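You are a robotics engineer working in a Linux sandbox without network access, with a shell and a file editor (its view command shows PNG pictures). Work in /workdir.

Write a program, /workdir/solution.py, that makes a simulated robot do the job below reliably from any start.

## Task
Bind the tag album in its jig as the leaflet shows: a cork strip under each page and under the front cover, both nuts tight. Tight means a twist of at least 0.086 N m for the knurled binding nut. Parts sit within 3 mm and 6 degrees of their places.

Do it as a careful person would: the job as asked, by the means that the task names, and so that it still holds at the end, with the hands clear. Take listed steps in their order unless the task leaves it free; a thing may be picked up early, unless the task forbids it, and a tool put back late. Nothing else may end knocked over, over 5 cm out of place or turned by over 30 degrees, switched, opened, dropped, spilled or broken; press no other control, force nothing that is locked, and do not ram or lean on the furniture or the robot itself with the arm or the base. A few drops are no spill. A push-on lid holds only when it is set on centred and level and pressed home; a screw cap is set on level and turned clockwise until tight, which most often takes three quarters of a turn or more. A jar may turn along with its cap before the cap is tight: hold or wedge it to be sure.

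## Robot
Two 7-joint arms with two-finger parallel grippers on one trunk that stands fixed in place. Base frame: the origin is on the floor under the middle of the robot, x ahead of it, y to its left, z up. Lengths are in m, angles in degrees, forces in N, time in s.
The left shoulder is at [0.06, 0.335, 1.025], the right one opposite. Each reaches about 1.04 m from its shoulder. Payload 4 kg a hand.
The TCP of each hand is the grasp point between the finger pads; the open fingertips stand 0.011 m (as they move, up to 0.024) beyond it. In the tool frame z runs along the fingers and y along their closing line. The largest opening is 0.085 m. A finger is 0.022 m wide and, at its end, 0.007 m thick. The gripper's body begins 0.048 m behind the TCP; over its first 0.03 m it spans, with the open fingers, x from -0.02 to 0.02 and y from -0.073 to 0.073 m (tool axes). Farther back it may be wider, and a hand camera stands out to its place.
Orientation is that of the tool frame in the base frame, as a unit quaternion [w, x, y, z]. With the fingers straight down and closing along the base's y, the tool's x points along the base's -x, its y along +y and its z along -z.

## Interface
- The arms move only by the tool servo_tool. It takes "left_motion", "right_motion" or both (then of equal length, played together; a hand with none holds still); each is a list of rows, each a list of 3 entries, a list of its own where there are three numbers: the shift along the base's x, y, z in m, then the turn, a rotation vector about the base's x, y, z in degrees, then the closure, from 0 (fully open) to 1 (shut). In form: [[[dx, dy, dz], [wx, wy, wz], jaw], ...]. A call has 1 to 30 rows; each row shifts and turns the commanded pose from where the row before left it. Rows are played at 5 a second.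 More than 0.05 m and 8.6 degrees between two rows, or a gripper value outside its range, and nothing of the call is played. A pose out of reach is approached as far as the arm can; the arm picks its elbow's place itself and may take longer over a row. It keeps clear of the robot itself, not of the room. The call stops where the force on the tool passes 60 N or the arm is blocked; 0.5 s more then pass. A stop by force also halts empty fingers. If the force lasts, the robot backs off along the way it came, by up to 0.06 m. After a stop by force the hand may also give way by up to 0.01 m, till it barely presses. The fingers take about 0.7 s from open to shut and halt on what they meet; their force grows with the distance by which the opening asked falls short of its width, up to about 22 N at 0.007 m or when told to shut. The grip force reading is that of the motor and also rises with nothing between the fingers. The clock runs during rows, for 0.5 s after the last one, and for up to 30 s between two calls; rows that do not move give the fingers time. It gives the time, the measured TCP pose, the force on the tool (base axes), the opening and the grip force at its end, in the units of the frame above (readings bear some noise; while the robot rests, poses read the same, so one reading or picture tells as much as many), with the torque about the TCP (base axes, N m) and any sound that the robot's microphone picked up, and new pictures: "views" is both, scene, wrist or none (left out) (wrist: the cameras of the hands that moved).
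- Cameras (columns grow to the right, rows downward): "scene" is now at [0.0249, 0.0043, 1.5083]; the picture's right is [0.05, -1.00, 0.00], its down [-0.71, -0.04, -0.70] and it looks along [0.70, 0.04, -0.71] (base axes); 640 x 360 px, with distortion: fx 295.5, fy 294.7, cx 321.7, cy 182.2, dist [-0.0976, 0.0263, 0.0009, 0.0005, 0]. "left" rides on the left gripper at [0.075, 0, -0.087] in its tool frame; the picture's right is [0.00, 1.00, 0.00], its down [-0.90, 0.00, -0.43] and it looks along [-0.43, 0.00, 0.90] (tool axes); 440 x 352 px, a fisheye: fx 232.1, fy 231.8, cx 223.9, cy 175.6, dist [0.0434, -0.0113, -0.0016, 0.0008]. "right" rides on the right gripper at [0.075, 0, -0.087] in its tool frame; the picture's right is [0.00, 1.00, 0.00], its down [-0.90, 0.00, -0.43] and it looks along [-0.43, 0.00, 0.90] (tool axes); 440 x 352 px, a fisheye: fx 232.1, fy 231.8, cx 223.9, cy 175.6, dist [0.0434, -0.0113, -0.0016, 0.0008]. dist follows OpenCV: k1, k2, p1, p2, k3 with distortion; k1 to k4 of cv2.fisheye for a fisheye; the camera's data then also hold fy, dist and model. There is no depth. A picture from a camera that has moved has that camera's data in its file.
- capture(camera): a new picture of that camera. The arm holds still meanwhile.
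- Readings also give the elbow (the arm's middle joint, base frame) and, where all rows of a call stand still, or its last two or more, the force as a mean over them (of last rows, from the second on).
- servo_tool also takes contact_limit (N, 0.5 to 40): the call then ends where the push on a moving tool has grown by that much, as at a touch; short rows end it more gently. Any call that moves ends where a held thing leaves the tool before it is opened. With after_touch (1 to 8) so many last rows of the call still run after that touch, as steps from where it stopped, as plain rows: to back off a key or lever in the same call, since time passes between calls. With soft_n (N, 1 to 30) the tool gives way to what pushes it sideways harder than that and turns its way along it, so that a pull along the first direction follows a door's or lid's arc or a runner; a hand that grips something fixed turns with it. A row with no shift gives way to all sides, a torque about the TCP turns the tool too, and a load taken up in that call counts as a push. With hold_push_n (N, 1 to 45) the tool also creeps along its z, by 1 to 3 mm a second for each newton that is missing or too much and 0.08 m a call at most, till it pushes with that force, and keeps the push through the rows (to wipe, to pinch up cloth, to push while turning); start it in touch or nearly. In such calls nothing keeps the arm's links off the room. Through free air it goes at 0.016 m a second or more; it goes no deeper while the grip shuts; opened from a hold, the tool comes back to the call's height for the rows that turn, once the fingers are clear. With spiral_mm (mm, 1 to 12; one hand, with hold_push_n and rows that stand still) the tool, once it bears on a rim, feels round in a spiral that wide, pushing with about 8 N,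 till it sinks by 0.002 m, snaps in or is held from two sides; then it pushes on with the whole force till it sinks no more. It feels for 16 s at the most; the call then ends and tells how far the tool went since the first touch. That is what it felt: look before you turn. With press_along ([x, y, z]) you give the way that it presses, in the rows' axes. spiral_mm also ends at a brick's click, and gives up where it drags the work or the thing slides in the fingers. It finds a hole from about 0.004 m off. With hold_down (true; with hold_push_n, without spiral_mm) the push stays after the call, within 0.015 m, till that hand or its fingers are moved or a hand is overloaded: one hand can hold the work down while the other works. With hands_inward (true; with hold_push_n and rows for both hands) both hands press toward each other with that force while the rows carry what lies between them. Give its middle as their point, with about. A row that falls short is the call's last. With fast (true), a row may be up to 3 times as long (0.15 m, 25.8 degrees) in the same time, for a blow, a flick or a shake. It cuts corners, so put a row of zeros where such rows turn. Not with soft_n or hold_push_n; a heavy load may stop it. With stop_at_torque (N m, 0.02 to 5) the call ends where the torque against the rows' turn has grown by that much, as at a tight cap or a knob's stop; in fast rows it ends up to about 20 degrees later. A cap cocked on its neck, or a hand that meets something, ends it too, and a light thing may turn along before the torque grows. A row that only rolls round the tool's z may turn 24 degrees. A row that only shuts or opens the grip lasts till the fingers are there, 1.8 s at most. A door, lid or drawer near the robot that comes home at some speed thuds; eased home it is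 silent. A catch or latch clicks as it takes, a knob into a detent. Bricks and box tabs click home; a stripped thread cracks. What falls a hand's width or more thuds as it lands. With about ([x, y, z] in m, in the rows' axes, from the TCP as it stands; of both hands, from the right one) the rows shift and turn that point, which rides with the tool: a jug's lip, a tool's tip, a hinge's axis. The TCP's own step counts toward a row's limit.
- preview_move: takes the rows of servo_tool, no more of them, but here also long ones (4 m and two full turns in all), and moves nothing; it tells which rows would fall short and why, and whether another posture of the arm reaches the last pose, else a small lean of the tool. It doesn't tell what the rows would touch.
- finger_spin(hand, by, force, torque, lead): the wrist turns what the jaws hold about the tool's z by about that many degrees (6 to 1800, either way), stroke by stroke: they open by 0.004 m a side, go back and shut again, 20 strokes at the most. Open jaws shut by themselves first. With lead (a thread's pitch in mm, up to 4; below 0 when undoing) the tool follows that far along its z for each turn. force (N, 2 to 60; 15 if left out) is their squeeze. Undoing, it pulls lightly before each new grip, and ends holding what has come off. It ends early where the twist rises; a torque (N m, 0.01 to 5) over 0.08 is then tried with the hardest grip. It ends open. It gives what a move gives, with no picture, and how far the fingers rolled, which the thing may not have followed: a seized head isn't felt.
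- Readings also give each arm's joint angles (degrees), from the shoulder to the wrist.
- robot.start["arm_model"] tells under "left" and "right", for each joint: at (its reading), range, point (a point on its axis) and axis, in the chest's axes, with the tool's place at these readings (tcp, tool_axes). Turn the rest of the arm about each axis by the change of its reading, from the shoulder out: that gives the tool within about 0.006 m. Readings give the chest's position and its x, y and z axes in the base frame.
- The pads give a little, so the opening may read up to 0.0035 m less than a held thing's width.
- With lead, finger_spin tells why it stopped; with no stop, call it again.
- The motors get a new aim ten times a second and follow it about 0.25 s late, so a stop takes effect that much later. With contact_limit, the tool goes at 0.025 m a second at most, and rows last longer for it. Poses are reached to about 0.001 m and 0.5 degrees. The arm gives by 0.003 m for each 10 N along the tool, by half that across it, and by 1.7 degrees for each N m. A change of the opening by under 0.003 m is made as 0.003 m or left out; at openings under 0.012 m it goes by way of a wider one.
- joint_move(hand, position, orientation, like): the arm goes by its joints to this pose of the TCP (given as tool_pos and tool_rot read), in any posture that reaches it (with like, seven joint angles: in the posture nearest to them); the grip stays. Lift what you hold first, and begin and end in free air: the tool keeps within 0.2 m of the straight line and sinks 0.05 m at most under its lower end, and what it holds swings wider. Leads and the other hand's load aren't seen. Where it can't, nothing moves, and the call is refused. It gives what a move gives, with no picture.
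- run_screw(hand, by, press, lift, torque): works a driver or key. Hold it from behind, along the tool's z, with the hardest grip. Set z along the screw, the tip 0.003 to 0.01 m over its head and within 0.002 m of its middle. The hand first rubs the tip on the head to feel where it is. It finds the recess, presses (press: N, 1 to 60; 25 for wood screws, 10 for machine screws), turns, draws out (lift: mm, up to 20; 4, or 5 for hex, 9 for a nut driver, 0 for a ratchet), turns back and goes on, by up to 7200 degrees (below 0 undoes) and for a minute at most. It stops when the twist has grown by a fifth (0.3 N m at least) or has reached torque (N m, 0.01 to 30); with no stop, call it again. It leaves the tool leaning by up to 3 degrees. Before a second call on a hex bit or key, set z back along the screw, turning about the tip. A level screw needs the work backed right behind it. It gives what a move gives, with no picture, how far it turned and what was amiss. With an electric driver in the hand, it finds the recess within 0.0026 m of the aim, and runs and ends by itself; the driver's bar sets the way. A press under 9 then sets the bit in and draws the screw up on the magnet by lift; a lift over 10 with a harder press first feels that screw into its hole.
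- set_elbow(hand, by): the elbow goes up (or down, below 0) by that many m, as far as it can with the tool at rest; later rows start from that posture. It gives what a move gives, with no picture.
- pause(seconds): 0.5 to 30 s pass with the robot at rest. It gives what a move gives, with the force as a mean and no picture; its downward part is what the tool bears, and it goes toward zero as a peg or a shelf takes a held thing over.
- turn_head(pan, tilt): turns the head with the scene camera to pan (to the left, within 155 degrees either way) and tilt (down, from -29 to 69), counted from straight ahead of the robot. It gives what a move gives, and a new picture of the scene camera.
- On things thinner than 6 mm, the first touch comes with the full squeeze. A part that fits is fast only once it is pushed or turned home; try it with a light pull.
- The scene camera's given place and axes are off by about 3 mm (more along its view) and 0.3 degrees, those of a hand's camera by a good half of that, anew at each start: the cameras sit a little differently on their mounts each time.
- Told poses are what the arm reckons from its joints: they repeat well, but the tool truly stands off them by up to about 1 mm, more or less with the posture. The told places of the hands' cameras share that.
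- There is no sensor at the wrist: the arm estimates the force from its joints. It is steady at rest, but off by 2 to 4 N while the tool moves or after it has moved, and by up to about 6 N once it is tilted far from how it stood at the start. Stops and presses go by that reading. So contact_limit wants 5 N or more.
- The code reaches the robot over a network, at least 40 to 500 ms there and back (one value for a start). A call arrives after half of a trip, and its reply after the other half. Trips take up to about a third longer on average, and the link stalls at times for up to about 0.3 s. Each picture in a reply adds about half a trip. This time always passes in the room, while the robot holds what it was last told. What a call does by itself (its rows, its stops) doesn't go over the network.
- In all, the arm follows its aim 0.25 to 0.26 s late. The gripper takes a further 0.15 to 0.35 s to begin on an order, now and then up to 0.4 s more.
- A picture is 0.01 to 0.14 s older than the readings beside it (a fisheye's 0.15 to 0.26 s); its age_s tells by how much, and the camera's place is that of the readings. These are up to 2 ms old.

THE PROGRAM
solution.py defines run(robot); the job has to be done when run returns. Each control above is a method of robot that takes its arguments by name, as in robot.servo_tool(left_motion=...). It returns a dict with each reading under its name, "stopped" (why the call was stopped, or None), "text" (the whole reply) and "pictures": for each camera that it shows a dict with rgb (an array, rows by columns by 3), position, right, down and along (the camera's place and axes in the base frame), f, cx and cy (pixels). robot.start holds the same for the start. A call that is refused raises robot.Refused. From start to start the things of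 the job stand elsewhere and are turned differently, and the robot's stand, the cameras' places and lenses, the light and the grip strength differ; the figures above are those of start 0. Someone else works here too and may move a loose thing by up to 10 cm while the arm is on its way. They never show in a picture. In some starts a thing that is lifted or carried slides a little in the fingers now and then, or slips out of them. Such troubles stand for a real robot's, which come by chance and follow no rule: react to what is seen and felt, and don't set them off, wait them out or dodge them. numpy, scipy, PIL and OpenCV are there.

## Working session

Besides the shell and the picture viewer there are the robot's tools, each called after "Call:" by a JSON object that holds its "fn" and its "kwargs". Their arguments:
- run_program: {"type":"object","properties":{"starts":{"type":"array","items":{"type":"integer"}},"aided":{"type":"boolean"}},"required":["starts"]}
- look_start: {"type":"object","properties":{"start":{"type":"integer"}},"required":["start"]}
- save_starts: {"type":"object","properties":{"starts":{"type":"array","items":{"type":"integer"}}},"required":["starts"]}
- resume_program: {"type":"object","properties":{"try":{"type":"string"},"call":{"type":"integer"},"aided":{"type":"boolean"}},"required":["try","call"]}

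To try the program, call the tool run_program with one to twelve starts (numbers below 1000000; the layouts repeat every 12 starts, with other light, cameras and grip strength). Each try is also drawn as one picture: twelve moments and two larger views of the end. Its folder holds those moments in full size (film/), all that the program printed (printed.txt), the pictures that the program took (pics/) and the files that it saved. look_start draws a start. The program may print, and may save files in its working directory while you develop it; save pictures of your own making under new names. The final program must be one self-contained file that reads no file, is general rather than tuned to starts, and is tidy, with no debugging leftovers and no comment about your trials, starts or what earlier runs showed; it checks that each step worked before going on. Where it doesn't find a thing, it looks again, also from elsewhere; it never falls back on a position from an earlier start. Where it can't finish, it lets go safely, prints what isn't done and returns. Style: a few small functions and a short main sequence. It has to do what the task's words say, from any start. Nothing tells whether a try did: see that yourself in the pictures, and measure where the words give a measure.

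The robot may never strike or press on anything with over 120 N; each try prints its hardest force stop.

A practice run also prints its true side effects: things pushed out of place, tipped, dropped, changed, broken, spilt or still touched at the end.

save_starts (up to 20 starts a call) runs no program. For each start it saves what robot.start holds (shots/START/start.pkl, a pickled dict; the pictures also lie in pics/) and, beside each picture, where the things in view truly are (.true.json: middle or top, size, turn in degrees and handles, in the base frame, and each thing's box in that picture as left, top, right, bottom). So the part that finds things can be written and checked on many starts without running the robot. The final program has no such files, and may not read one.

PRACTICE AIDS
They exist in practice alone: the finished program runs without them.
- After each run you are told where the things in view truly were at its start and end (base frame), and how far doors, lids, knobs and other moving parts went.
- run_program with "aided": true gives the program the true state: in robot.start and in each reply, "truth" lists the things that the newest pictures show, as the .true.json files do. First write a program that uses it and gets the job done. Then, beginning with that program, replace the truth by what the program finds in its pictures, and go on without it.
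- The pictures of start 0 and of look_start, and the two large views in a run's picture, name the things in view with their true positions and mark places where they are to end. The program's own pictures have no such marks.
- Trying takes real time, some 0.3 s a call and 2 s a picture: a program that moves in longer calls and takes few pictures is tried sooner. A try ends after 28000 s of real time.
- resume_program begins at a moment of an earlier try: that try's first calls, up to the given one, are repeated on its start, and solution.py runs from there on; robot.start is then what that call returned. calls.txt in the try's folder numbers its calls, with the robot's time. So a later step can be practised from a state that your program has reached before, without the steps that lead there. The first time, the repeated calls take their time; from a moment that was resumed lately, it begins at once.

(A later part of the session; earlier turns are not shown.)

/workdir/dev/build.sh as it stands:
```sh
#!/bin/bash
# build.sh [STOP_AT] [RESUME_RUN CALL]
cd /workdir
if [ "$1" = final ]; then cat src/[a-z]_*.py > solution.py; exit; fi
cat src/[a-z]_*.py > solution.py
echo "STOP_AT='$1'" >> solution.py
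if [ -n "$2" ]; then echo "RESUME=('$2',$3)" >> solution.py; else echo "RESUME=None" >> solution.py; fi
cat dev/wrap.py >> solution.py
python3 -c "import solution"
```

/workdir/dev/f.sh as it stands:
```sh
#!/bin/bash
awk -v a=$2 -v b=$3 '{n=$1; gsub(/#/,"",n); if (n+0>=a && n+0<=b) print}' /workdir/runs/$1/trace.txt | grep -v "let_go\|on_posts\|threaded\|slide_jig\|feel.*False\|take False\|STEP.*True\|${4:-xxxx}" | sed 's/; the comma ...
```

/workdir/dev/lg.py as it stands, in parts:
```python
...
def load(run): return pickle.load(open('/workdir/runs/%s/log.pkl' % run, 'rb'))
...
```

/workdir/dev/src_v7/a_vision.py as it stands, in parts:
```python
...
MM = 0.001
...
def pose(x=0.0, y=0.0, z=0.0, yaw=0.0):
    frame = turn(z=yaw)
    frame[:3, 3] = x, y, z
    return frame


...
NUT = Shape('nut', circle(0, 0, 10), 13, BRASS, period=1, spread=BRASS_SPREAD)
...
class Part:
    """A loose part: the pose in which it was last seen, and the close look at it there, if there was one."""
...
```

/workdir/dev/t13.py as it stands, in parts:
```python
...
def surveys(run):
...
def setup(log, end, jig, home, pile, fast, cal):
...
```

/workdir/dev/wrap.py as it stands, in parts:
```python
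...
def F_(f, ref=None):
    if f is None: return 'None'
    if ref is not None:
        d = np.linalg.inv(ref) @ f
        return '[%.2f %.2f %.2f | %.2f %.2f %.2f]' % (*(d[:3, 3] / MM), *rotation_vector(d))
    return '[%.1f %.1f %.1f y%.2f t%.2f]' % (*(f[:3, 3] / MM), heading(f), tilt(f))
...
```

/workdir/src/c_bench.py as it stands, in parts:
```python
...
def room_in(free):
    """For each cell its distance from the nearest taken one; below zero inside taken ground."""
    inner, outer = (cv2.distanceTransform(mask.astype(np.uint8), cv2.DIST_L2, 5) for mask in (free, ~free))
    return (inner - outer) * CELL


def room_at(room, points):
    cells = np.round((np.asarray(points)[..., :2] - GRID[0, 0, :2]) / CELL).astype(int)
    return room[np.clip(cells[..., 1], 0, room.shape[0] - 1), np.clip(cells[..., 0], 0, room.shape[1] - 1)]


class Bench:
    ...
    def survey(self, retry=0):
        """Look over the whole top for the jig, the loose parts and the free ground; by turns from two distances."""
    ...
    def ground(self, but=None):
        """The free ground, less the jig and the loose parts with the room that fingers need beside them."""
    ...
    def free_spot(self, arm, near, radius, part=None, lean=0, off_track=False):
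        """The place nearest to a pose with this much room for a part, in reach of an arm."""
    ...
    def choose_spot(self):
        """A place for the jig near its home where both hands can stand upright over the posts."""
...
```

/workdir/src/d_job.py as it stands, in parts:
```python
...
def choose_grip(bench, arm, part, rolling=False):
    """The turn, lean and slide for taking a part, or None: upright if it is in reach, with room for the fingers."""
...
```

```bash
cd /workdir && rm dev/scenario.py && dev/build.sh "" && ls runs | tr '\n' ' ' && cat > dev/t22.py <<'EOF'
# hand-over places, offline
import sys, io; sys.path.insert(0, '/workdir/dev')
from t13 import *
def work(run):
    log = load(run); end, *state = next(surveys(run))
    b, views, truth = setup(log, end, *state)
    it = iter(views); b.use = lambda a: a; b.overview = lambda *a: next(it)
    S._rec = type('X', (), dict(log=[0], clock=0, truth=None)); S._out = io.StringIO()
    for a in b.arms: a.top = .8
    b.survey(); b.choose_spot(); b.jig = b.spot
    b.loose = [p for p in b.loose if p.kind is not NUT]
    row = '%s spot %s' % (run, F_(b.spot))
    for user in b.arms:
        giver = b.arms[user is b.left]
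        nut = Part(NUT, pose())
        try:
            nut.frame = b.free_spot(giver, pose(y=.12 * user.side) @ b.jig, .03, nut)
            room = room_at(room_in(b.ground()), nut.frame[:3, 3])
            row += ' | to %s: %d %d room %d grip %s' % (user.name, *(nut.frame[:2, 3] / MM), room / MM, choose_grip(b, user, nut))
        except Trouble as t: row += ' | %s' % t
    return row
if __name__ == '__main__':
    with Pool(2) as p:
        for o in p.imap(work, sys.argv[1:]): print(o, flush=True)
EOF
python3 dev/t22.py 026_start25 026_start26 026_start27 026_start28 026_start29 026_start30 020_start7 016_start20 023_start10 016_start23 $(ls runs | grep -E "_start(0|12|9|21)$" | tail -3)
```

```text
002_start1 003_start0 004_start0 005_start0 005_start1 005_start10 005_start11 005_start2 005_start3 005_start4 005_start5 005_start6 005_start7 005_start8 005_start9 006_start8 007_start8 008_start8 009_start8 010_start1 010_start2 010_start5 010_start8 011_start8 012_start12 012_start13 012_start14 012_start15 013_start15 013_start16 013_start17 013_start18 014_start15 014_start16 014_start18 014_start19 014_start20 014_start21 014_start22 014_start23 015_start2 015_start23 015_start4 016_start2 016_start20 016_start23 016_start4 017_start23 018_start1 018_start3 018_start5 018_start7 019_start1 020_start1 020_start3 020_start5 020_start7 021_start3 021_start7 022_start3 022_start7 023_start10 023_start3 024_start3 025_start24 026_start25 026_start26 026_start27 026_start28 026_start29 026_start30 026_start25 spot [643.9 -3.7 0.0 y-90.00 t0.00] | to left: 614 108 room 32 grip (255, 0, 0) | to right: 610 -111 room 30 grip (285, 0, 0)
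026_start26 spot [645.6 -5.9 0.0 y-90.00 t0.00] | to left: 616 104 room 30 grip (240, 0, 0) | to right: 604 -107 room 23 grip (300, 0, 0)
026_start27 spot [662.4 -8.1 0.0 y-90.00 t0.00] | to left: 722 -79 room 24 grip (240, 12, 0) | to right: 724 86 room 30 grip (300, 12, 0)
026_start28 spot [643.9 -15.4 0.0 y-90.00 t0.00] | to left: 624 94 room 30 grip (240, 0, 0) | to right: 604 -119 room 26 grip (300, 0, 0)
026_start29 spot [641.0 -16.2 0.0 y-90.00 t0.00] | to left: 584 84 room 30 grip (240, 0, 0) | to right: 594 -131 room 31 grip (285, 0, 0)
026_start30 spot [661.3 -10.9 0.0 y-90.00 t0.00] | to left: 662 -117 room 27 grip (240, 6, 0) | to right: 722 84 room 30 grip (300, 12, 0)
020_start7 spot [646.7 -12.5 0.0 y-90.00 t0.00] | to left: 602 88 room 23 grip (240, 0, 0) | to right: 606 -115 room 25 grip (300, 0, 0)
016_start20 spot [663.4 -8.4 0.0 y-90.00 t0.00] | to left: 728 -97 room 31 grip (240, 15, 0) | to right: 654 98 room 27 grip (315, 3, 0)
023_start10 spot [663.9 -9.5 0.0 y-90.00 t0.00] | to left: 728 -97 room 31 grip (240, 15, 0) | to right: 660 100 room 30 grip (300, 6, 0)
016_start23 spot [644.1 -18.4 0.0 y-90.00 t0.00] | to left: 710 -51 room 30 grip (240, 9, 0) | to right: 602 -121 room 24 grip (300, 0, 0)multiprocessing.pool.RemoteTraceback: 
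"""
Traceback (most recent call last):
  File "/workdir/dev/t22.py", line 5, in work
    log = load(run); end, *state = next(surveys(run))
                                   ~~~~^^^^^^^^^^^^^^
  File "/workdir/dev/t13.py", line 10, in surveys
    for l in open('runs/%s/trace.txt' % run):
             ~~~~^^^^^^^^^^^^^^^^^^^^^^^^^^^
FileNotFoundError: [Errno 2] No such file or directory: 'runs/005_start9/trace.txt'
"""

The above exception was the direct cause of the following exception:

Traceback (most recent call last):
  File "/workdir/dev/t22.py", line 24, in <module>
    for o in p.imap(work, sys.argv[1:]): print(o, flush=True)
             ~~~~~~^^^^^^^^^^^^^^^^^^^^
FileNotFoundError: [Errno 2] No such file or directory: 'runs/005_start9/trace.txt'
```

```bash
cd /workdir && grep "STEP" runs/026_start27/trace.txt | cut -c1-80; cp dev/scenario_nuts.py dev/scenario.py; N=$(grep "STEP tune_camera" runs/026_start27/trace.txt | tail -1 | sed 's/#\([0-9]*\) .*/\1/'); echo $N; dev/build.sh "" runs/026_start27 $N
```

```text
#19 29s attempt STEP look_around [] True
#26 51s attempt STEP feel_top ['right'] True
#33 63s attempt STEP new ['right'] True
#42 79s attempt STEP feel_top ['left'] True
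#49 91s attempt STEP new ['left'] True
#101 169s attempt STEP draw_jig_near [] True
#109 185s attempt STEP new ['left'] True
#117 200s attempt STEP new ['right'] True
#153 246s attempt STEP add_layer ['cork strip'] True
#195 312s attempt STEP add_layer ['green page'] True
#240 378s attempt STEP add_layer ['cork strip'] True
#277 430s attempt STEP add_layer ['pink page'] True
#318 487s attempt STEP add_layer ['cork strip'] True
#358 543s attempt STEP add_layer ['front cover'] True
#398 792s attempt STEP fasten [0] True
#437 1030s attempt STEP fasten [1] True
#455 1078s attempt STEP fasten [0] True
#471 1106s attempt STEP put_jig_back [] True
```

```bash
cd /workdir && dev/build.sh "" runs/026_start27 117
```

```text
(no output)
```

Call:
{"fn": "resume_program", "kwargs": {"try": "026_start27", "call": 117, "aided": true}}

```text
start 27: the program ran to its end; ended at 464 s after 175 calls; force stops 0; side effects: album jig was pushed out of place; picture: runs/027_start27/film.png
truly, at the start (base frame, m): cork strip middle [0.723, -0.129, 0.812], turned 8.0 degrees; green page middle [0.75, 0.336, 0.814], turned 169.0 degrees; cork strip middle [0.729, -0.174, 0.812], turned 8.0 degrees; pink page middle [0.717, 0.169, 0.814], turned 169.0 degrees; cork strip middle [0.735, -0.218, 0.812], turned 8.0 degrees; brown front cover middle [0.734, 0.253, 0.811], turned 169.0 degrees; knurled binding nut middle [0.7, 0.037, 0.806], turned -109.0 degrees; knurled binding nut middle [0.664, -0.037, 0.806], turned -74.0 degrees; strip rest middle [0.729, -0.174, 0.805], turned -82.0 degrees
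truly, at the end (base frame, m): cork strip middle [0.723, -0.129, 0.812], turned 8.0 degrees; green page middle [0.75, 0.336, 0.814], turned 169.0 degrees; cork strip middle [0.729, -0.174, 0.812], turned 8.0 degrees; pink page middle [0.717, 0.169, 0.814], turned 169.0 degrees; cork strip middle [0.735, -0.218, 0.812], turned 8.0 degrees; brown front cover middle [0.734, 0.253, 0.811], turned 169.0 degrees; knurled binding nut middle [0.66, 0.114, 0.806], turned -105.0 degrees; knurled binding nut middle [0.661, -0.256, 0.806], turned -104.0 degrees; blue back cover middle [0.663, -0.012, 0.835], turned -90.0 degrees; binding jig middle [0.663, -0.012, 0.811], turned -90.0 degrees; page rest middle [0.734, 0.253, 0.805], turned -101.0 degrees; strip rest middle [0.729, -0.174, 0.805], turned -82.0 degrees; album leaflet middle [0.943, 0.087, 0.94], turned -90.0 degrees; sheet of pink paper middle [0.52, -0.63, 0.76], its own corners [[0.416, -0.555, 0.76], [0.424, -0.715, 0.76], [0.624, -0.705, 0.76], [0.616, -0.545, 0.76]], 100% lying open; left low cupboard door middle [0.614, 0.249, 0.441], turned to 0.0 degrees (shut 0.0, open 108.0); middle left small parts cabinet drawer middle [0.875, -0.605, 0.897], slid to 0.0 (shut 0.0, open 0.125)
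truly, parts that move: middle left small parts cabinet drawer slides from 0 (shut) to 125 (open) mm: 0 at the start, 0 to 0 on the way, 0 at the end; top left small parts cabinet drawer slides from 0 (shut) to 125 (open) mm: 0 at the start, 0 to 0 on the way, 0 at the end; right low cupboard door turns from 0 (shut) to 108 (open) degrees: 0 at the start, 0 to 0 on the way, 0 at the end; left low cupboard door turns from 0 (shut) to 108 (open) degrees: 0 at the start, 0 to 0 on the way, 0 at the end; bottom left small parts cabinet drawer slides from 0 (shut) to 125 (open) mm: 0 at the start, 0 to 0 on the way, 0 at the end
stopped for development
```

```bash
cd /workdir; dev/f.sh 027_start27 117 400 "feel\|inspect\|look_again" 150
```

```text
#117 tune_camera right top 0.8013 offset [-0.88 -1.34 -2.07] jig [663.9 -12.4 0.0 y-90.05 t0.00] 
#127 take True right [210   6   0] gap 0.0195
#135 set_down [697.6 -274.0 27.7 y180.00 t6.00]
#145 take True right [210   0   0] gap 0.0192
#152 set_down [764.0 -268.0 25.6 y180.00 t0.00]
#162 take True right [210   0   0] gap 0.0192
#169 set_down [722.0 -82.0 26.8 y-150.05 t0.00]
#180 take True left [150  12   0] gap 0.0192
#187 set_down [655.8 114.4 27.9 y149.95 t12.00]
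#197 take True left [165   0   0] gap 0.0200
#204 set_down [662.0 114.0 27.1 y165.00 t0.00]
#215 take True right [210   6   0] gap 0.0192
#223 set_down [697.6 -274.0 27.2 y180.00 t6.00]
#233 take True right [210   0   0] gap 0.0192
#240 set_down [662.0 -298.0 26.5 y180.00 t0.00]
#250 take True right [210   0   0] gap 0.0192
#257 set_down [722.0 -82.0 26.6 y-150.05 t0.00]
#268 take True left [150  12   0] gap 0.0192
#275 set_down [655.8 114.4 28.0 y149.95 t12.00]
#285 take True left [165   0   0] gap 0.0200
#292 set_down [660.0 114.0 25.9 y165.00 t0.00]
```

```bash
cd /workdir && rm dev/scenario.py; dev/build.sh ""
```

```text
(no output)
```

Call:
{"fn": "run_program", "kwargs": {"starts": [31,32,33,34,35,36,37,38,39,40,41,42]}}

```text
start 31: the program ran to its end; ended at 1213 s after 521 calls; force stops 0; side effects: none; picture: runs/028_start31/film.png
truly, at the start (base frame, m): cork strip middle [0.702, -0.204, 0.812], turned -13.0 degrees; green page middle [0.708, 0.299, 0.814], turned 172.0 degrees; cork strip middle [0.692, -0.247, 0.812], turned -13.0 degrees; pink page middle [0.684, 0.131, 0.814], turned 172.0 degrees; cork strip middle [0.683, -0.291, 0.812], turned -13.0 degrees; brown front cover middle [0.696, 0.215, 0.811], turned 172.0 degrees; knurled binding nut middle [0.628, -0.118, 0.806], turned 145.0 degrees; knurled binding nut middle [0.654, -0.052, 0.806], turned -79.0 degrees; page rest middle [0.696, 0.215, 0.805], turned -98.0 degrees; blue back cover middle [0.725, -0.04, 0.835], turned -90.0 degrees; binding jig middle [0.725, -0.04, 0.811], turned -90.0 degrees
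truly, at the end (base frame, m): cork strip middle [0.744, -0.05, 0.823], turned 91.0 degrees; green page middle [0.725, -0.04, 0.829], turned -89.0 degrees; cork strip middle [0.745, -0.05, 0.831], turned 91.0 degrees; pink page middle [0.725, -0.04, 0.837], turned -89.0 degrees; cork strip middle [0.744, -0.05, 0.839], turned 91.0 degrees; brown front cover middle [0.724, -0.04, 0.843], turned -89.0 degrees; knurled binding nut middle [0.746, -0.09, 0.851], turned 176.0 degrees; knurled binding nut middle [0.744, -0.01, 0.851], turned 157.0 degrees; strip rest middle [0.692, -0.247, 0.805], turned -103.0 degrees; page rest middle [0.696, 0.215, 0.805], turned -98.0 degrees; blue back cover middle [0.725, -0.04, 0.835], turned -89.0 degrees; binding jig middle [0.725, -0.04, 0.811], turned -89.0 degrees; album leaflet middle [0.884, -0.021, 0.94], turned -91.0 degrees; sheet of pink paper middle [0.47, -0.68, 0.76], its own corners [[0.366, -0.605, 0.76], [0.374, -0.765, 0.76], [0.574, -0.755, 0.76], [0.566, -0.595, 0.76]], 100% lying open; middle left small parts cabinet drawer middle [0.825, -0.655, 0.897], slid to 0.0 (shut 0.0, open 0.125); top left small parts cabinet drawer middle [0.825, -0.655, 0.994], slid to 0.0 (shut 0.0, open 0.125)
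truly, parts that move: middle left small parts cabinet drawer slides from 0 (shut) to 125 (open) mm: 0 at the start, 0 to 0 on the way, 0 at the end; top left small parts cabinet drawer slides from 0 (shut) to 125 (open) mm: 0 at the start, 0 to 0 on the way, 0 at the end; right low cupboard door turns from 0 (shut) to 108 (open) degrees: 0 at the start, 0 to 0 on the way, 0 at the end; left low cupboard door turns from 0 (shut) to 108 (open) degrees: 0 at the start, 0 to 0 on the way, 0 at the end; bottom left small parts cabinet drawer slides from 0 (shut) to 125 (open) mm: 0 at the start, 0 to 0 on the way, 0 at the end
Trouble: the fingers did not get round the nut.
The album is bound and both nuts are tight.

start 32: the program ran to its end; ended at 1403 s after 535 calls; force stops 0; side effects: none; picture: runs/028_start32/film.png
truly, at the start (base frame, m): cork strip middle [0.715, -0.172, 0.812], turned 38.0 degrees; green page middle [0.741, 0.318, 0.814], turned -180.0 degrees; cork strip middle [0.742, -0.207, 0.812], turned 38.0 degrees; pink page middle [0.742, 0.148, 0.814], turned -180.0 degrees; cork strip middle [0.77, -0.243, 0.812], turned 38.0 degrees; brown front cover middle [0.742, 0.233, 0.811], turned -180.0 degrees; knurled binding nut middle [0.664, -0.001, 0.806], turned 61.0 degrees; knurled binding nut middle [0.667, -0.053, 0.806], turned -16.0 degrees; strip rest middle [0.742, -0.207, 0.805], turned -52.0 degrees
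truly, at the end (base frame, m): cork strip middle [0.796, 0.002, 0.823], turned 90.0 degrees; green page middle [0.776, 0.012, 0.829], turned -90.0 degrees; pink page middle [0.776, 0.012, 0.837], turned -90.0 degrees; brown front cover middle [0.776, 0.012, 0.843], turned -90.0 degrees; knurled binding nut middle [0.796, 0.042, 0.851], turned -62.0 degrees; knurled binding nut middle [0.797, -0.038, 0.851], turned 4.0 degrees; page rest middle [0.742, 0.233, 0.805], turned -90.0 degrees; strip rest middle [0.742, -0.207, 0.805], turned -52.0 degrees; sheet of pink paper middle [0.52, -0.63, 0.76], its own corners [[0.416, -0.555, 0.76], [0.424, -0.715, 0.76], [0.624, -0.705, 0.76], [0.616, -0.545, 0.76]], 100% lying open; blue back cover middle [0.776, 0.012, 0.835], turned -90.0 degrees; binding jig middle [0.776, 0.012, 0.811], turned -90.0 degrees; middle left small parts cabinet drawer middle [0.875, -0.605, 0.897], slid to 0.0 (shut 0.0, open 0.125); top left small parts cabinet drawer middle [0.875, -0.605, 0.994], slid to 0.0 (shut 0.0, open 0.125)
truly, parts that move: middle left small parts cabinet drawer slides from 0 (shut) to 125 (open) mm: 0 at the start, 0 to 0 on the way, 0 at the end; top left small parts cabinet drawer slides from 0 (shut) to 125 (open) mm: 0 at the start, 0 to 0 on the way, 0 at the end; right low cupboard door turns from 0 (shut) to 108 (open) degrees: 0 at the start, 0 to 0 on the way, 0 at the end; left low cupboard door turns from 0 (shut) to 108 (open) degrees: 0 at the start, 0 to 0 on the way, 0 at the end; bottom left small parts cabinet drawer slides from 0 (shut) to 125 (open) mm: 0 at the start, 0 to 0 on the way, 0 at the end
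Trouble: the nut slipped out of the fingers.
The album is bound and both nuts are tight.

start 33: the program ran to its end; ended at 1201 s after 518 calls; force stops 0; side effects: none; picture: runs/028_start33/film.png
truly, at the start (base frame, m): cork strip middle [0.625, -0.15, 0.812], turned -14.0 degrees; green page middle [0.628, 0.338, 0.814], turned 174.0 degrees; cork strip middle [0.614, -0.194, 0.812], turned -14.0 degrees; pink page middle [0.609, 0.169, 0.814], turned 174.0 degrees; cork strip middle [0.603, -0.237, 0.812], turned -14.0 degrees; brown front cover middle [0.619, 0.253, 0.811], turned 174.0 degrees; knurled binding nut middle [0.596, 0.045, 0.806], turned 40.0 degrees; knurled binding nut middle [0.588, -0.022, 0.806], turned 123.0 degrees; strip rest middle [0.614, -0.194, 0.805], turned -104.0 degrees
truly, at the end (base frame, m): cork strip middle [0.695, 0.004, 0.823], turned 90.0 degrees; green page middle [0.675, 0.014, 0.829], turned -90.0 degrees; cork strip middle [0.695, 0.004, 0.831], turned 90.0 degrees; pink page middle [0.676, 0.013, 0.837], turned -89.0 degrees; cork strip middle [0.696, 0.004, 0.839], turned 91.0 degrees; brown front cover middle [0.676, 0.013, 0.843], turned -89.0 degrees; knurled binding nut middle [0.695, 0.044, 0.851], turned -61.0 degrees; knurled binding nut middle [0.696, -0.036, 0.851], turned 132.0 degrees; page rest middle [0.619, 0.253, 0.805], turned -96.0 degrees; strip rest middle [0.614, -0.194, 0.805], turned -104.0 degrees; blue back cover middle [0.675, 0.013, 0.835], turned -89.0 degrees; binding jig middle [0.675, 0.013, 0.811], turned -89.0 degrees; middle left small parts cabinet drawer middle [0.775, -0.605, 0.897], slid to 0.0 (shut 0.0, open 0.125); top left small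 parts cabinet drawer middle [0.775, -0.605, 0.994], slid to 0.0 (shut 0.0, open 0.125); album leaflet middle [0.826, -0.004, 0.94], turned -94.0 degrees; bottom left small parts cabinet drawer middle [0.775, -0.605, 0.8], slid to 0.0 (shut 0.0, open 0.125)
truly, parts that move: top left small parts cabinet drawer slides from 0 (shut) to 125 (open) mm: 0 at the start, 0 to 0 on the way, 0 at the end; middle left small parts cabinet drawer slides from 0 (shut) to 125 (open) mm: 0 at the start, 0 to 0 on the way, 0 at the end; bottom left small parts cabinet drawer slides from 0 (shut) to 125 (open) mm: 0 at the start, 0 to 0 on the way, 0 at the end; right low cupboard door turns from 0 (shut) to 108 (open) degrees: 0 at the start, 0 to 0 on the way, 0 at the end
Trouble: the fingers did not get round the nut.
The album is bound and both nuts are tight.

start 34: the program ran to its end; ended at 1256 s after 466 calls; force stops 0; side effects: none; picture: runs/028_start34/film.png
truly, at the start (base frame, m): cork strip middle [0.706, -0.163, 0.812], turned 6.0 degrees; green page middle [0.754, 0.32, 0.814], turned 175.0 degrees; cork strip middle [0.71, -0.208, 0.812], turned 6.0 degrees; pink page middle [0.74, 0.151, 0.814], turned 175.0 degrees; cork strip middle [0.714, -0.253, 0.812], turned 6.0 degrees; brown front cover middle [0.747, 0.236, 0.811], turned 175.0 degrees; knurled binding nut middle [0.699, -0.073, 0.806], turned -102.0 degrees; knurled binding nut middle [0.671, -0.006, 0.806], turned -99.0 degrees; strip rest middle [0.71, -0.208, 0.805], turned -84.0 degrees; sheet of pink paper middle [0.52, -0.63, 0.76], its own corners [[0.416, -0.555, 0.76], [0.424, -0.715, 0.76], [0.624, -0.705, 0.76], [0.616, -0.545, 0.76]], 100% lying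 open; top left small parts cabinet drawer middle [0.875, -0.604, 0.994], slid to 0.0 (shut 0.0, open 0.125); blue back cover middle [0.775, 0.01, 0.835], turned -90.0 degrees; page rest middle [0.747, 0.236, 0.805], turned -95.0 degrees
truly, at the end (base frame, m): cork strip middle [0.794, 0.0, 0.823], turned 91.0 degrees; green page middle [0.773, 0.01, 0.829], turned -89.0 degrees; cork strip middle [0.794, 0.001, 0.831], turned 91.0 degrees; pink page middle [0.773, 0.01, 0.837], turned -89.0 degrees; brown front cover middle [0.773, 0.01, 0.843], turned -89.0 degrees; knurled binding nut middle [0.794, -0.04, 0.851], turned -70.0 degrees; knurled binding nut middle [0.793, 0.04, 0.851], turned 139.0 degrees; strip rest middle [0.71, -0.208, 0.805], turned -84.0 degrees; page rest middle [0.747, 0.236, 0.805], turned -95.0 degrees; sheet of pink paper middle [0.52, -0.63, 0.76], its own corners [[0.416, -0.555, 0.76], [0.424, -0.715, 0.76], [0.624, -0.705, 0.76], [0.616, -0.545, 0.76]], 100% lying open; blue back cover middle [0.773, 0.01, 0.835], turned -89.0 degrees; binding jig middle [0.773, 0.009, 0.811], turned -89.0 degrees; middle left small parts cabinet drawer middle [0.875, -0.604, 0.897], slid to 0.0 (shut 0.0, open 0.125); top left small parts cabinet drawer middle [0.875, -0.604, 0.994], slid to 0.0 (shut 0.0, open 0.125)
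truly, parts that move: top left small parts cabinet drawer slides from 0 (shut) to 125 (open) mm: 0 at the start, 0 to 0 on the way, 0 at the end; middle left small parts cabinet drawer slides from 0 (shut) to 125 (open) mm: 0 at the start, 0 to 0 on the way, 0 at the end; right low cupboard door turns from 0 (shut) to 108 (open) degrees: 0 at the start, 0 to 0 on the way, 0 at the end; left low cupboard door turns from 0 (shut) to 108 (open) degrees: 0 at the start, 0 to 0 on the way, 0 at the end; bottom left small parts cabinet drawer slides from 0 (shut) to 125 (open) mm: 0 at the start, 0 to 0 on the way, 0 at the end
The album is bound and both nuts are tight.

start 35: the program ran to its end; ended at 1139 s after 458 calls; force stops 0; side effects: none; picture: runs/028_start35/film.png
truly, at the start (base frame, m): cork strip middle [0.659, -0.192, 0.812], turned 5.0 degrees; green page middle [0.67, 0.277, 0.814], turned -175.0 degrees; cork strip middle [0.662, -0.237, 0.812], turned 5.0 degrees; pink page middle [0.685, 0.108, 0.814], turned -175.0 degrees; cork strip middle [0.666, -0.282, 0.812], turned 5.0 degrees; brown front cover middle [0.678, 0.192, 0.811], turned -175.0 degrees; knurled binding nut middle [0.637, -0.108, 0.806], turned -90.0 degrees; knurled binding nut middle [0.635, -0.023, 0.806], turned 31.0 degrees; strip rest middle [0.662, -0.237, 0.805], turned -85.0 degrees
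truly, at the end (base frame, m): cork strip middle [0.744, -0.047, 0.823], turned 90.0 degrees; green page middle [0.724, -0.037, 0.829], turned -90.0 degrees; cork strip middle [0.744, -0.047, 0.831], turned 90.0 degrees; pink page middle [0.724, -0.038, 0.837], turned -90.0 degrees; cork strip middle [0.744, -0.047, 0.839], turned 90.0 degrees; brown front cover middle [0.724, -0.038, 0.843], turned -90.0 degrees; knurled binding nut middle [0.745, -0.088, 0.851], turned -62.0 degrees; knurled binding nut middle [0.744, -0.008, 0.851], turned -65.0 degrees; strip rest middle [0.662, -0.237, 0.805], turned -85.0 degrees; page rest middle [0.678, 0.192, 0.805], turned -85.0 degrees; blue back cover middle [0.724, -0.038, 0.835], turned -90.0 degrees; binding jig middle [0.724, -0.037, 0.811], turned -90.0 degrees; album leaflet middle [0.874, -0.063, 0.94], turned -94.0 degrees; sheet of pink paper middle [0.47, -0.68, 0.76], its own corners [[0.366, -0.605, 0.76], [0.374, -0.765, 0.76], [0.574, -0.755, 0.76], [0.566, -0.595, 0.76]], 100% lying open; middle left small parts cabinet drawer middle [0.825, -0.655, 0.897], slid to 0.0 (shut 0.0, open 0.125); top left small parts cabinet drawer middle [0.825, -0.655, 0.994], slid to 0.0 (shut 0.0, open 0.125)
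truly, parts that move: middle left small parts cabinet drawer slides from 0 (shut) to 125 (open) mm: 0 at the start, 0 to 0 on the way, 0 at the end; top left small parts cabinet drawer slides from 0 (shut) to 125 (open) mm: 0 at the start, 0 to 0 on the way, 0 at the end; right low cupboard door turns from 0 (shut) to 108 (open) degrees: 0 at the start, 0 to 0 on the way, 0 at the end; left low cupboard door turns from 0 (shut) to 108 (open) degrees: 0 at the start, 0 to 0 on the way, 0 at the end; bottom left small parts cabinet drawer slides from 0 (shut) to 125 (open) mm: 0 at the start, 0 to 0 on the way, 0 at the end
The album is bound and both nuts are tight.

start 36: the program ran to its end; ended at 1131 s after 452 calls; force stops 0; side effects: none; picture: runs/028_start36/film.png
truly, at the start (base frame, m): cork strip middle [0.734, -0.166, 0.812], turned -3.0 degrees; green page middle [0.715, 0.359, 0.814], turned 175.0 degrees; cork strip middle [0.731, -0.211, 0.812], turned -3.0 degrees; pink page middle [0.699, 0.19, 0.814], turned 175.0 degrees; cork strip middle [0.728, -0.256, 0.812], turned -3.0 degrees; brown front cover middle [0.707, 0.274, 0.811], turned 175.0 degrees; knurled binding nut middle [0.633, 0.112, 0.806], turned -16.0 degrees; knurled binding nut middle [0.64, 0.043, 0.806], turned -64.0 degrees; blue back cover middle [0.725, 0.01, 0.835], turned -90.0 degrees; binding jig middle [0.725, 0.01, 0.811], turned -90.0 degrees; strip rest middle [0.731, -0.211, 0.805], turned -93.0 degrees; page rest middle [0.707, 0.274, 0.805], turned -95.0 degrees
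truly, at the end (base frame, m): cork strip middle [0.74, 0.002, 0.823], turned 89.0 degrees; green page middle [0.72, 0.012, 0.829], turned -91.0 degrees; cork strip middle [0.74, 0.002, 0.831], turned 89.0 degrees; pink page middle [0.72, 0.012, 0.837], turned -91.0 degrees; cork strip middle [0.74, 0.002, 0.839], turned 90.0 degrees; brown front cover middle [0.72, 0.012, 0.843], turned -90.0 degrees; knurled binding nut middle [0.74, 0.042, 0.851], turned -135.0 degrees; knurled binding nut middle [0.74, -0.038, 0.851], turned -34.0 degrees; page rest middle [0.707, 0.274, 0.805], turned -95.0 degrees; strip rest middle [0.731, -0.211, 0.805], turned -93.0 degrees; blue back cover middle [0.72, 0.012, 0.835], turned -90.0 degrees; binding jig middle [0.72, 0.012, 0.811], turned -90.0 degrees; sheet of pink paper middle [0.47, -0.63, 0.76], its own corners [[0.366, -0.555, 0.76], [0.374, -0.715, 0.76], [0.574, -0.705, 0.76], [0.566, -0.545, 0.76]], 100% lying open; middle left small parts cabinet drawer middle [0.825, -0.605, 0.897], slid to 0.0 (shut 0.0, open 0.125); top left small parts cabinet drawer middle [0.825, -0.605, 0.994], slid to 0.0 (shut 0.0, open 0.125); album leaflet middle [0.89, 0.047, 0.94], turned -90.0 degrees
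truly, parts that move: middle left small parts cabinet drawer slides from 0 (shut) to 125 (open) mm: 0 at the start, 0 to 0 on the way, 0 at the end; top left small parts cabinet drawer slides from 0 (shut) to 125 (open) mm: 0 at the start, 0 to 0 on the way, 0 at the end; bottom left small parts cabinet drawer slides from 0 (shut) to 125 (open) mm: 0 at the start, 0 to 0 on the way, 0 at the end; right low cupboard door turns from 0 (shut) to 108 (open) degrees: 0 at the start, 0 to 0 on the way, 0 at the end; left low cupboard door turns from 0 (shut) to 108 (open) degrees: 0 at the start, 0 to 0 on the way, 0 at the end
The album is bound and both nuts are tight.

start 37: the program ran to its end; ended at 1073 s after 465 calls; force stops 0; side effects: none; picture: runs/028_start37/film.png
truly, at the start (base frame, m): cork strip middle [0.669, -0.138, 0.812], turned 26.0 degrees; green page middle [0.656, 0.379, 0.814], turned -180.0 degrees; cork strip middle [0.689, -0.178, 0.812], turned 26.0 degrees; pink page middle [0.657, 0.209, 0.814], turned -180.0 degrees; cork strip middle [0.708, -0.219, 0.812], turned 26.0 degrees; brown front cover middle [0.657, 0.294, 0.811], turned -180.0 degrees; knurled binding nut middle [0.639, 0.026, 0.806], turned 30.0 degrees; knurled binding nut middle [0.65, 0.084, 0.806], turned -114.0 degrees; page rest middle [0.657, 0.294, 0.805], turned -90.0 degrees; strip rest middle [0.689, -0.178, 0.805], turned -64.0 degrees; blue back cover middle [0.725, 0.01, 0.835], turned -90.0 degrees; binding jig middle [0.725, 0.01, 0.811], turned -90.0 degrees
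truly, at the end (base frame, m): cork strip middle [0.744, 0.002, 0.823], turned 90.0 degrees; green page middle [0.724, 0.011, 0.829], turned -90.0 degrees; cork strip middle [0.744, 0.001, 0.831], turned 90.0 degrees; pink page middle [0.724, 0.011, 0.837], turned -90.0 degrees; cork strip middle [0.744, 0.001, 0.839], turned 90.0 degrees; brown front cover middle [0.724, 0.011, 0.843], turned -90.0 degrees; knurled binding nut middle [0.744, 0.041, 0.851], turned -92.0 degrees; knurled binding nut middle [0.744, -0.039, 0.851], turned -86.0 degrees; page rest middle [0.657, 0.295, 0.805], turned -90.0 degrees; strip rest middle [0.689, -0.178, 0.805], turned -64.0 degrees; blue back cover middle [0.724, 0.011, 0.835], turned -90.0 degrees; binding jig middle [0.724, 0.012, 0.811], turned -90.0 degrees; sheet of pink paper middle [0.47, -0.63, 0.76], its own corners [[0.366, -0.555, 0.76], [0.374, -0.715, 0.76], [0.574, -0.705, 0.76], [0.566, -0.545, 0.76]], 100% lying open; album leaflet middle [0.879, 0.053, 0.94], turned -86.0 degrees; middle left small parts cabinet drawer middle [0.825, -0.605, 0.897], slid to 0.0 (shut 0.0, open 0.125); top left small parts cabinet drawer middle [0.825, -0.605, 0.994], slid to 0.0 (shut 0.0, open 0.125)
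truly, parts that move: middle left small parts cabinet drawer slides from 0 (shut) to 125 (open) mm: 0 at the start, 0 to 0 on the way, 0 at the end; top left small parts cabinet drawer slides from 0 (shut) to 125 (open) mm: 0 at the start, 0 to 0 on the way, 0 at the end; bottom left small parts cabinet drawer slides from 0 (shut) to 125 (open) mm: 0 at the start, 0 to 0 on the way, 0 at the end; right low cupboard door turns from 0 (shut) to 108 (open) degrees: 0 at the start, 0 to 0 on the way, 0 at the end; left low cupboard door turns from 0 (shut) to 108 (open) degrees: 0 at the start, 0 to 0 on the way, 0 at the end
The album is bound and both nuts are tight.

start 38: the program ran to its end; ended at 1319 s after 532 calls; force stops 0; side effects: none; picture: runs/028_start38/film.png
truly, at the start (base frame, m): cork strip middle [0.664, -0.132, 0.812], turned 13.0 degrees; green page middle [0.706, 0.376, 0.814], turned 172.0 degrees; cork strip middle [0.674, -0.176, 0.812], turned 13.0 degrees; pink page middle [0.682, 0.208, 0.814], turned 172.0 degrees; cork strip middle [0.685, -0.219, 0.812], turned 13.0 degrees; brown front cover middle [0.694, 0.292, 0.811], turned 172.0 degrees; knurled binding nut middle [0.636, -0.062, 0.806], turned -64.0 degrees; knurled binding nut middle [0.656, 0.031, 0.806], turned -81.0 degrees; strip rest middle [0.674, -0.176, 0.805], turned -77.0 degrees
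truly, at the end (base frame, m): cork strip middle [0.745, 0.0, 0.823], turned 90.0 degrees; green page middle [0.726, 0.01, 0.829], turned -90.0 degrees; cork strip middle [0.745, 0.0, 0.831], turned 90.0 degrees; pink page middle [0.726, 0.01, 0.837], turned -90.0 degrees; cork strip middle [0.746, 0.0, 0.839], turned 90.0 degrees; brown front cover middle [0.726, 0.01, 0.843], turned -90.0 degrees; knurled binding nut middle [0.745, 0.04, 0.851], turned 175.0 degrees; knurled binding nut middle [0.745, -0.04, 0.851], turned -82.0 degrees; page rest middle [0.694, 0.292, 0.805], turned -98.0 degrees; strip rest middle [0.674, -0.176, 0.805], turned -77.0 degrees; blue back cover middle [0.725, 0.01, 0.835], turned -90.0 degrees; binding jig middle [0.725, 0.01, 0.811], turned -90.0 degrees; sheet of pink paper middle [0.47, -0.63, 0.76], its own corners [[0.366, -0.555, 0.76], [0.374, -0.715, 0.76], [0.574, -0.705, 0.76], [0.566, -0.545, 0.76]], 100% lying open; middle left small parts cabinet drawer middle [0.825, -0.605, 0.897], slid to 0.0 (shut 0.0, open 0.125); top left small parts cabinet drawer middle [0.825, -0.605, 0.994], slid to 0.0 (shut 0.0, open 0.125); album leaflet middle [0.874, 0.019, 0.94], turned -91.0 degrees
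truly, parts that move: middle left small parts cabinet drawer slides from 0 (shut) to 125 (open) mm: 0 at the start, 0 to 0 on the way, 0 at the end; top left small parts cabinet drawer slides from 0 (shut) to 125 (open) mm: 0 at the start, 0 to 0 on the way, 0 at the end; bottom left small parts cabinet drawer slides from 0 (shut) to 125 (open) mm: 0 at the start, 0 to 0 on the way, 0 at the end; right low cupboard door turns from 0 (shut) to 108 (open) degrees: 0 at the start, 0 to 0 on the way, 0 at the end; left low cupboard door turns from 0 (shut) to 108 (open) degrees: 0 at the start, 0 to 0 on the way, 0 at the end
Trouble: the green page slipped out of the fingers.
Trouble: a front cover is missing.
The album is bound and both nuts are tight.

start 39: the program ran to its end; ended at 1483 s after 582 calls; force stops 0; side effects: none; picture: runs/028_start39/film.png
truly, at the start (base frame, m): cork strip middle [0.723, -0.129, 0.812], turned 8.0 degrees; green page middle [0.75, 0.336, 0.814], turned 169.0 degrees; cork strip middle [0.729, -0.174, 0.812], turned 8.0 degrees; pink page middle [0.717, 0.169, 0.814], turned 169.0 degrees; cork strip middle [0.735, -0.218, 0.812], turned 8.0 degrees; brown front cover middle [0.734, 0.253, 0.811], turned 169.0 degrees; knurled binding nut middle [0.7, 0.037, 0.806], turned -109.0 degrees; knurled binding nut middle [0.664, -0.037, 0.806], turned -74.0 degrees; strip rest middle [0.729, -0.174, 0.805], turned -82.0 degrees
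truly, at the end (base frame, m): cork strip middle [0.791, 0.003, 0.823], turned 90.0 degrees; green page middle [0.77, 0.013, 0.829], turned -90.0 degrees; cork strip middle [0.79, 0.004, 0.831], turned 90.0 degrees; pink page middle [0.77, 0.013, 0.837], turned -90.0 degrees; brown front cover middle [0.77, 0.013, 0.843], turned -90.0 degrees; knurled binding nut middle [0.791, -0.036, 0.851], turned -93.0 degrees; knurled binding nut middle [0.79, 0.044, 0.851], turned 172.0 degrees; page rest middle [0.734, 0.253, 0.805], turned -101.0 degrees; strip rest middle [0.729, -0.174, 0.805], turned -82.0 degrees; blue back cover middle [0.77, 0.014, 0.835], turned -90.0 degrees; sheet of pink paper middle [0.52, -0.63, 0.76], its own corners [[0.416, -0.555, 0.76], [0.424, -0.715, 0.76], [0.624, -0.705, 0.76], [0.616, -0.545, 0.76]], 100% lying open; binding jig middle [0.77, 0.013, 0.811], turned -90.0 degrees; album leaflet middle [0.943, 0.088, 0.94], turned -90.0 degrees; middle left small parts cabinet drawer middle [0.875, -0.604, 0.897], slid to 0.0 (shut 0.0, open 0.125); top left small parts cabinet drawer middle [0.875, -0.604, 0.994], slid to 0.0 (shut 0.0, open 0.125)
truly, parts that move: middle left small parts cabinet drawer slides from 0 (shut) to 125 (open) mm: 0 at the start, 0 to 0 on the way, 0 at the end; top left small parts cabinet drawer slides from 0 (shut) to 125 (open) mm: 0 at the start, 0 to 0 on the way, 0 at the end; right low cupboard door turns from 0 (shut) to 108 (open) degrees: 0 at the start, 0 to 0 on the way, 0 at the end; left low cupboard door turns from 0 (shut) to 108 (open) degrees: 0 at the start, 0 to 0 on the way, 0 at the end; bottom left small parts cabinet drawer slides from 0 (shut) to 125 (open) mm: 0 at the start, 0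 to 0 on the way, 0 at the end
Trouble: the fingers did not get round the nut.
Trouble: the pink page slipped out of the fingers.
The album is bound and both nuts are tight.

start 40: the program ran to its end; ended at 1141 s after 462 calls; force stops 0; side effects: none; picture: runs/028_start40/film.png
truly, at the start (base frame, m): cork strip middle [0.657, -0.173, 0.812], turned 5.0 degrees; green page middle [0.691, 0.327, 0.814], turned 174.0 degrees; cork strip middle [0.661, -0.218, 0.812], turned 5.0 degrees; pink page middle [0.674, 0.158, 0.814], turned 174.0 degrees; cork strip middle [0.665, -0.263, 0.812], turned 5.0 degrees; brown front cover middle [0.682, 0.242, 0.811], turned 174.0 degrees; knurled binding nut middle [0.647, 0.011, 0.806], turned -88.0 degrees; knurled binding nut middle [0.647, -0.028, 0.806], turned -38.0 degrees; strip rest middle [0.661, -0.218, 0.805], turned -85.0 degrees
truly, at the end (base frame, m): cork strip middle [0.744, -0.048, 0.823], turned 90.0 degrees; green page middle [0.724, -0.038, 0.829], turned -90.0 degrees; cork strip middle [0.744, -0.048, 0.831], turned 90.0 degrees; pink page middle [0.724, -0.038, 0.837], turned -90.0 degrees; cork strip middle [0.744, -0.048, 0.839], turned 90.0 degrees; brown front cover middle [0.724, -0.038, 0.843], turned -90.0 degrees; knurled binding nut middle [0.744, -0.008, 0.851], turned 158.0 degrees; knurled binding nut middle [0.744, -0.088, 0.851], turned -12.0 degrees; strip rest middle [0.661, -0.218, 0.805], turned -85.0 degrees; page rest middle [0.682, 0.242, 0.805], turned -96.0 degrees; blue back cover middle [0.724, -0.038, 0.835], turned -90.0 degrees; binding jig middle [0.724, -0.038, 0.811], turned -90.0 degrees; album leaflet middle [0.879, -0.024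, 0.94], turned -88.0 degrees; sheet of pink paper middle [0.47, -0.68, 0.76], its own corners [[0.366, -0.605, 0.76], [0.374, -0.765, 0.76], [0.574, -0.755, 0.76], [0.566, -0.595, 0.76]], 100% lying open; middle left small parts cabinet drawer middle [0.825, -0.655, 0.897], slid to 0.0 (shut 0.0, open 0.125); top left small parts cabinet drawer middle [0.825, -0.655, 0.994], slid to 0.0 (shut 0.0, open 0.125)
truly, parts that move: middle left small parts cabinet drawer slides from 0 (shut) to 125 (open) mm: 0 at the start, 0 to 0 on the way, 0 at the end; top left small parts cabinet drawer slides from 0 (shut) to 125 (open) mm: 0 at the start, 0 to 0 on the way, 0 at the end; right low cupboard door turns from 0 (shut) to 108 (open) degrees: 0 at the start, 0 to 0 on the way, 0 at the end; left low cupboard door turns from 0 (shut) to 108 (open) degrees: 0 at the start, 0 to 0 on the way, 0 at the end; bottom left small parts cabinet drawer slides from 0 (shut) to 125 (open) mm: 0 at the start, 0 to 0 on the way, 0 at the end
The album is bound and both nuts are tight.

start 41: the program ran to its end; ended at 1158 s after 455 calls; force stops 0; side effects: none; picture: runs/028_start41/film.png
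truly, at the start (base frame, m): cork strip middle [0.629, -0.18, 0.812], turned 20.0 degrees; green page middle [0.616, 0.321, 0.814], turned 178.0 degrees; cork strip middle [0.644, -0.222, 0.812], turned 20.0 degrees; pink page middle [0.611, 0.151, 0.814], turned 178.0 degrees; cork strip middle [0.66, -0.265, 0.812], turned 20.0 degrees; brown front cover middle [0.614, 0.236, 0.811], turned 178.0 degrees; knurled binding nut middle [0.69, 0.091, 0.806], turned 22.0 degrees; knurled binding nut middle [0.576, -0.092, 0.806], turned -78.0 degrees; strip rest middle [0.644, -0.222, 0.805], turned -70.0 degrees; blue back cover middle [0.675, -0.04, 0.835], turned -90.0 degrees; binding jig middle [0.675, -0.04, 0.811], turned -90.0 degrees
truly, at the end (base frame, m): green page middle [0.674, -0.039, 0.829], turned -89.0 degrees; cork strip middle [0.694, -0.049, 0.831], turned 91.0 degrees; pink page middle [0.674, -0.039, 0.837], turned -89.0 degrees; cork strip middle [0.694, -0.049, 0.839], turned 91.0 degrees; brown front cover middle [0.674, -0.039, 0.843], turned -89.0 degrees; knurled binding nut middle [0.693, -0.009, 0.851], turned -80.0 degrees; knurled binding nut middle [0.695, -0.089, 0.851], turned -63.0 degrees; page rest middle [0.614, 0.236, 0.805], turned -92.0 degrees; strip rest middle [0.644, -0.222, 0.805], turned -70.0 degrees; blue back cover middle [0.674, -0.039, 0.835], turned -89.0 degrees; binding jig middle [0.674, -0.039, 0.811], turned -90.0 degrees; album leaflet middle [0.822, -0.06, 0.94], turned -88.0 degrees; middle left small parts cabinet drawer middle [0.775, -0.655, 0.897], slid to 0.0 (shut 0.0, open 0.125); top left small parts cabinet drawer middle [0.775, -0.655, 0.994], slid to 0.0 (shut 0.0, open 0.125); bottom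 left small parts cabinet drawer middle [0.775, -0.655, 0.8], slid to 0.0 (shut 0.0, open 0.125); sheet of pink paper middle [0.42, -0.68, 0.76], its own corners [[0.316, -0.605, 0.76], [0.324, -0.765, 0.76], [0.524, -0.755, 0.76], [0.516, -0.595, 0.76]], 100% lying open
truly, parts that move: middle left small parts cabinet drawer slides from 0 (shut) to 125 (open) mm: 0 at the start, 0 to 0 on the way, 0 at the end; top left small parts cabinet drawer slides from 0 (shut) to 125 (open) mm: 0 at the start, 0 to 0 on the way, 0 at the end; bottom left small parts cabinet drawer slides from 0 (shut) to 125 (open) mm: 0 at the start, 0 to 0 on the way, 0 at the end; right low cupboard door turns from 0 (shut) to 108 (open) degrees: 0 at the start, 0 to 0 on the way, 0 at the end; left low cupboard door turns from 0 (shut) to 108 (open) degrees: 0 at the start, 0 to 0 on the way, 0 at the end
The album is bound and both nuts are tight.

start 42: the program ran to its end; ended at 1482 s after 639 calls; force stops 0; side effects: none; picture: runs/028_start42/film.png
truly, at the start (base frame, m): cork strip middle [0.73, -0.16, 0.812], turned -13.0 degrees; green page middle [0.753, 0.354, 0.814], turned 167.0 degrees; cork strip middle [0.72, -0.203, 0.812], turned -13.0 degrees; pink page middle [0.714, 0.189, 0.814], turned 167.0 degrees; cork strip middle [0.71, -0.247, 0.812], turned -13.0 degrees; brown front cover middle [0.733, 0.272, 0.811], turned 167.0 degrees; knurled binding nut middle [0.684, 0.087, 0.806], turned -87.0 degrees; knurled binding nut middle [0.678, -0.089, 0.806], turned -102.0 degrees; page rest middle [0.733, 0.272, 0.805], turned -103.0 degrees; blue back cover middle [0.775, 0.01, 0.835], turned -90.0 degrees; binding jig middle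 [0.775, 0.01, 0.811], turned -90.0 degrees
truly, at the end (base frame, m): cork strip middle [0.795, 0.002, 0.823], turned 90.0 degrees; green page middle [0.775, 0.012, 0.829], turned -90.0 degrees; cork strip middle [0.795, 0.002, 0.831], turned 89.0 degrees; pink page middle [0.775, 0.012, 0.837], turned -91.0 degrees; brown front cover middle [0.775, 0.012, 0.843], turned -91.0 degrees; knurled binding nut middle [0.795, 0.042, 0.851], turned 150.0 degrees; knurled binding nut middle [0.794, -0.038, 0.851], turned -68.0 degrees; page rest middle [0.733, 0.272, 0.805], turned -103.0 degrees; strip rest middle [0.72, -0.203, 0.805], turned -103.0 degrees; sheet of pink paper middle [0.52, -0.63, 0.76], its own corners [[0.416, -0.555, 0.76], [0.424, -0.715, 0.76], [0.624, -0.705, 0.76], [0.616, -0.545, 0.76]], 100% lying open; blue back cover middle [0.775, 0.012, 0.835], turned -91.0 degrees; binding jig middle [0.774, 0.012, 0.811], turned -91.0 degrees; middle left small parts cabinet drawer middle [0.875, -0.605, 0.897], slid to 0.0 (shut 0.0, open 0.125); top left small parts cabinet drawer middle [0.875, -0.605, 0.994], slid to 0.0 (shut 0.0, open 0.125); album leaflet middle [0.921, 0.021, 0.94], turned -93.0 degrees
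truly, parts that move: middle left small parts cabinet drawer slides from 0 (shut) to 125 (open) mm: 0 at the start, 0 to 0 on the way, 0 at the end; top left small parts cabinet drawer slides from 0 (shut) to 125 (open) mm: 0 at the start, 0 to 0 on the way, 0 at the end; right low cupboard door turns from 0 (shut) to 108 (open) degrees: 0 at the start, 0 to 0 on the way, 0 at the end; left low cupboard door turns from 0 (shut) to 108 (open) degrees: 0 at the start, 0 to 0 on the way, 0 at the end; bottom left small parts cabinet drawer slides from 0 (shut) to 125 (open) mm: 0 at the start, 0 to 0 on the way, 0 at the end
Trouble: the green page slipped out of the fingers.
Trouble: the green page slipped out of the fingers.
Trouble: the green page slipped out of the fingers.
The album is bound and both nuts are tight.
```

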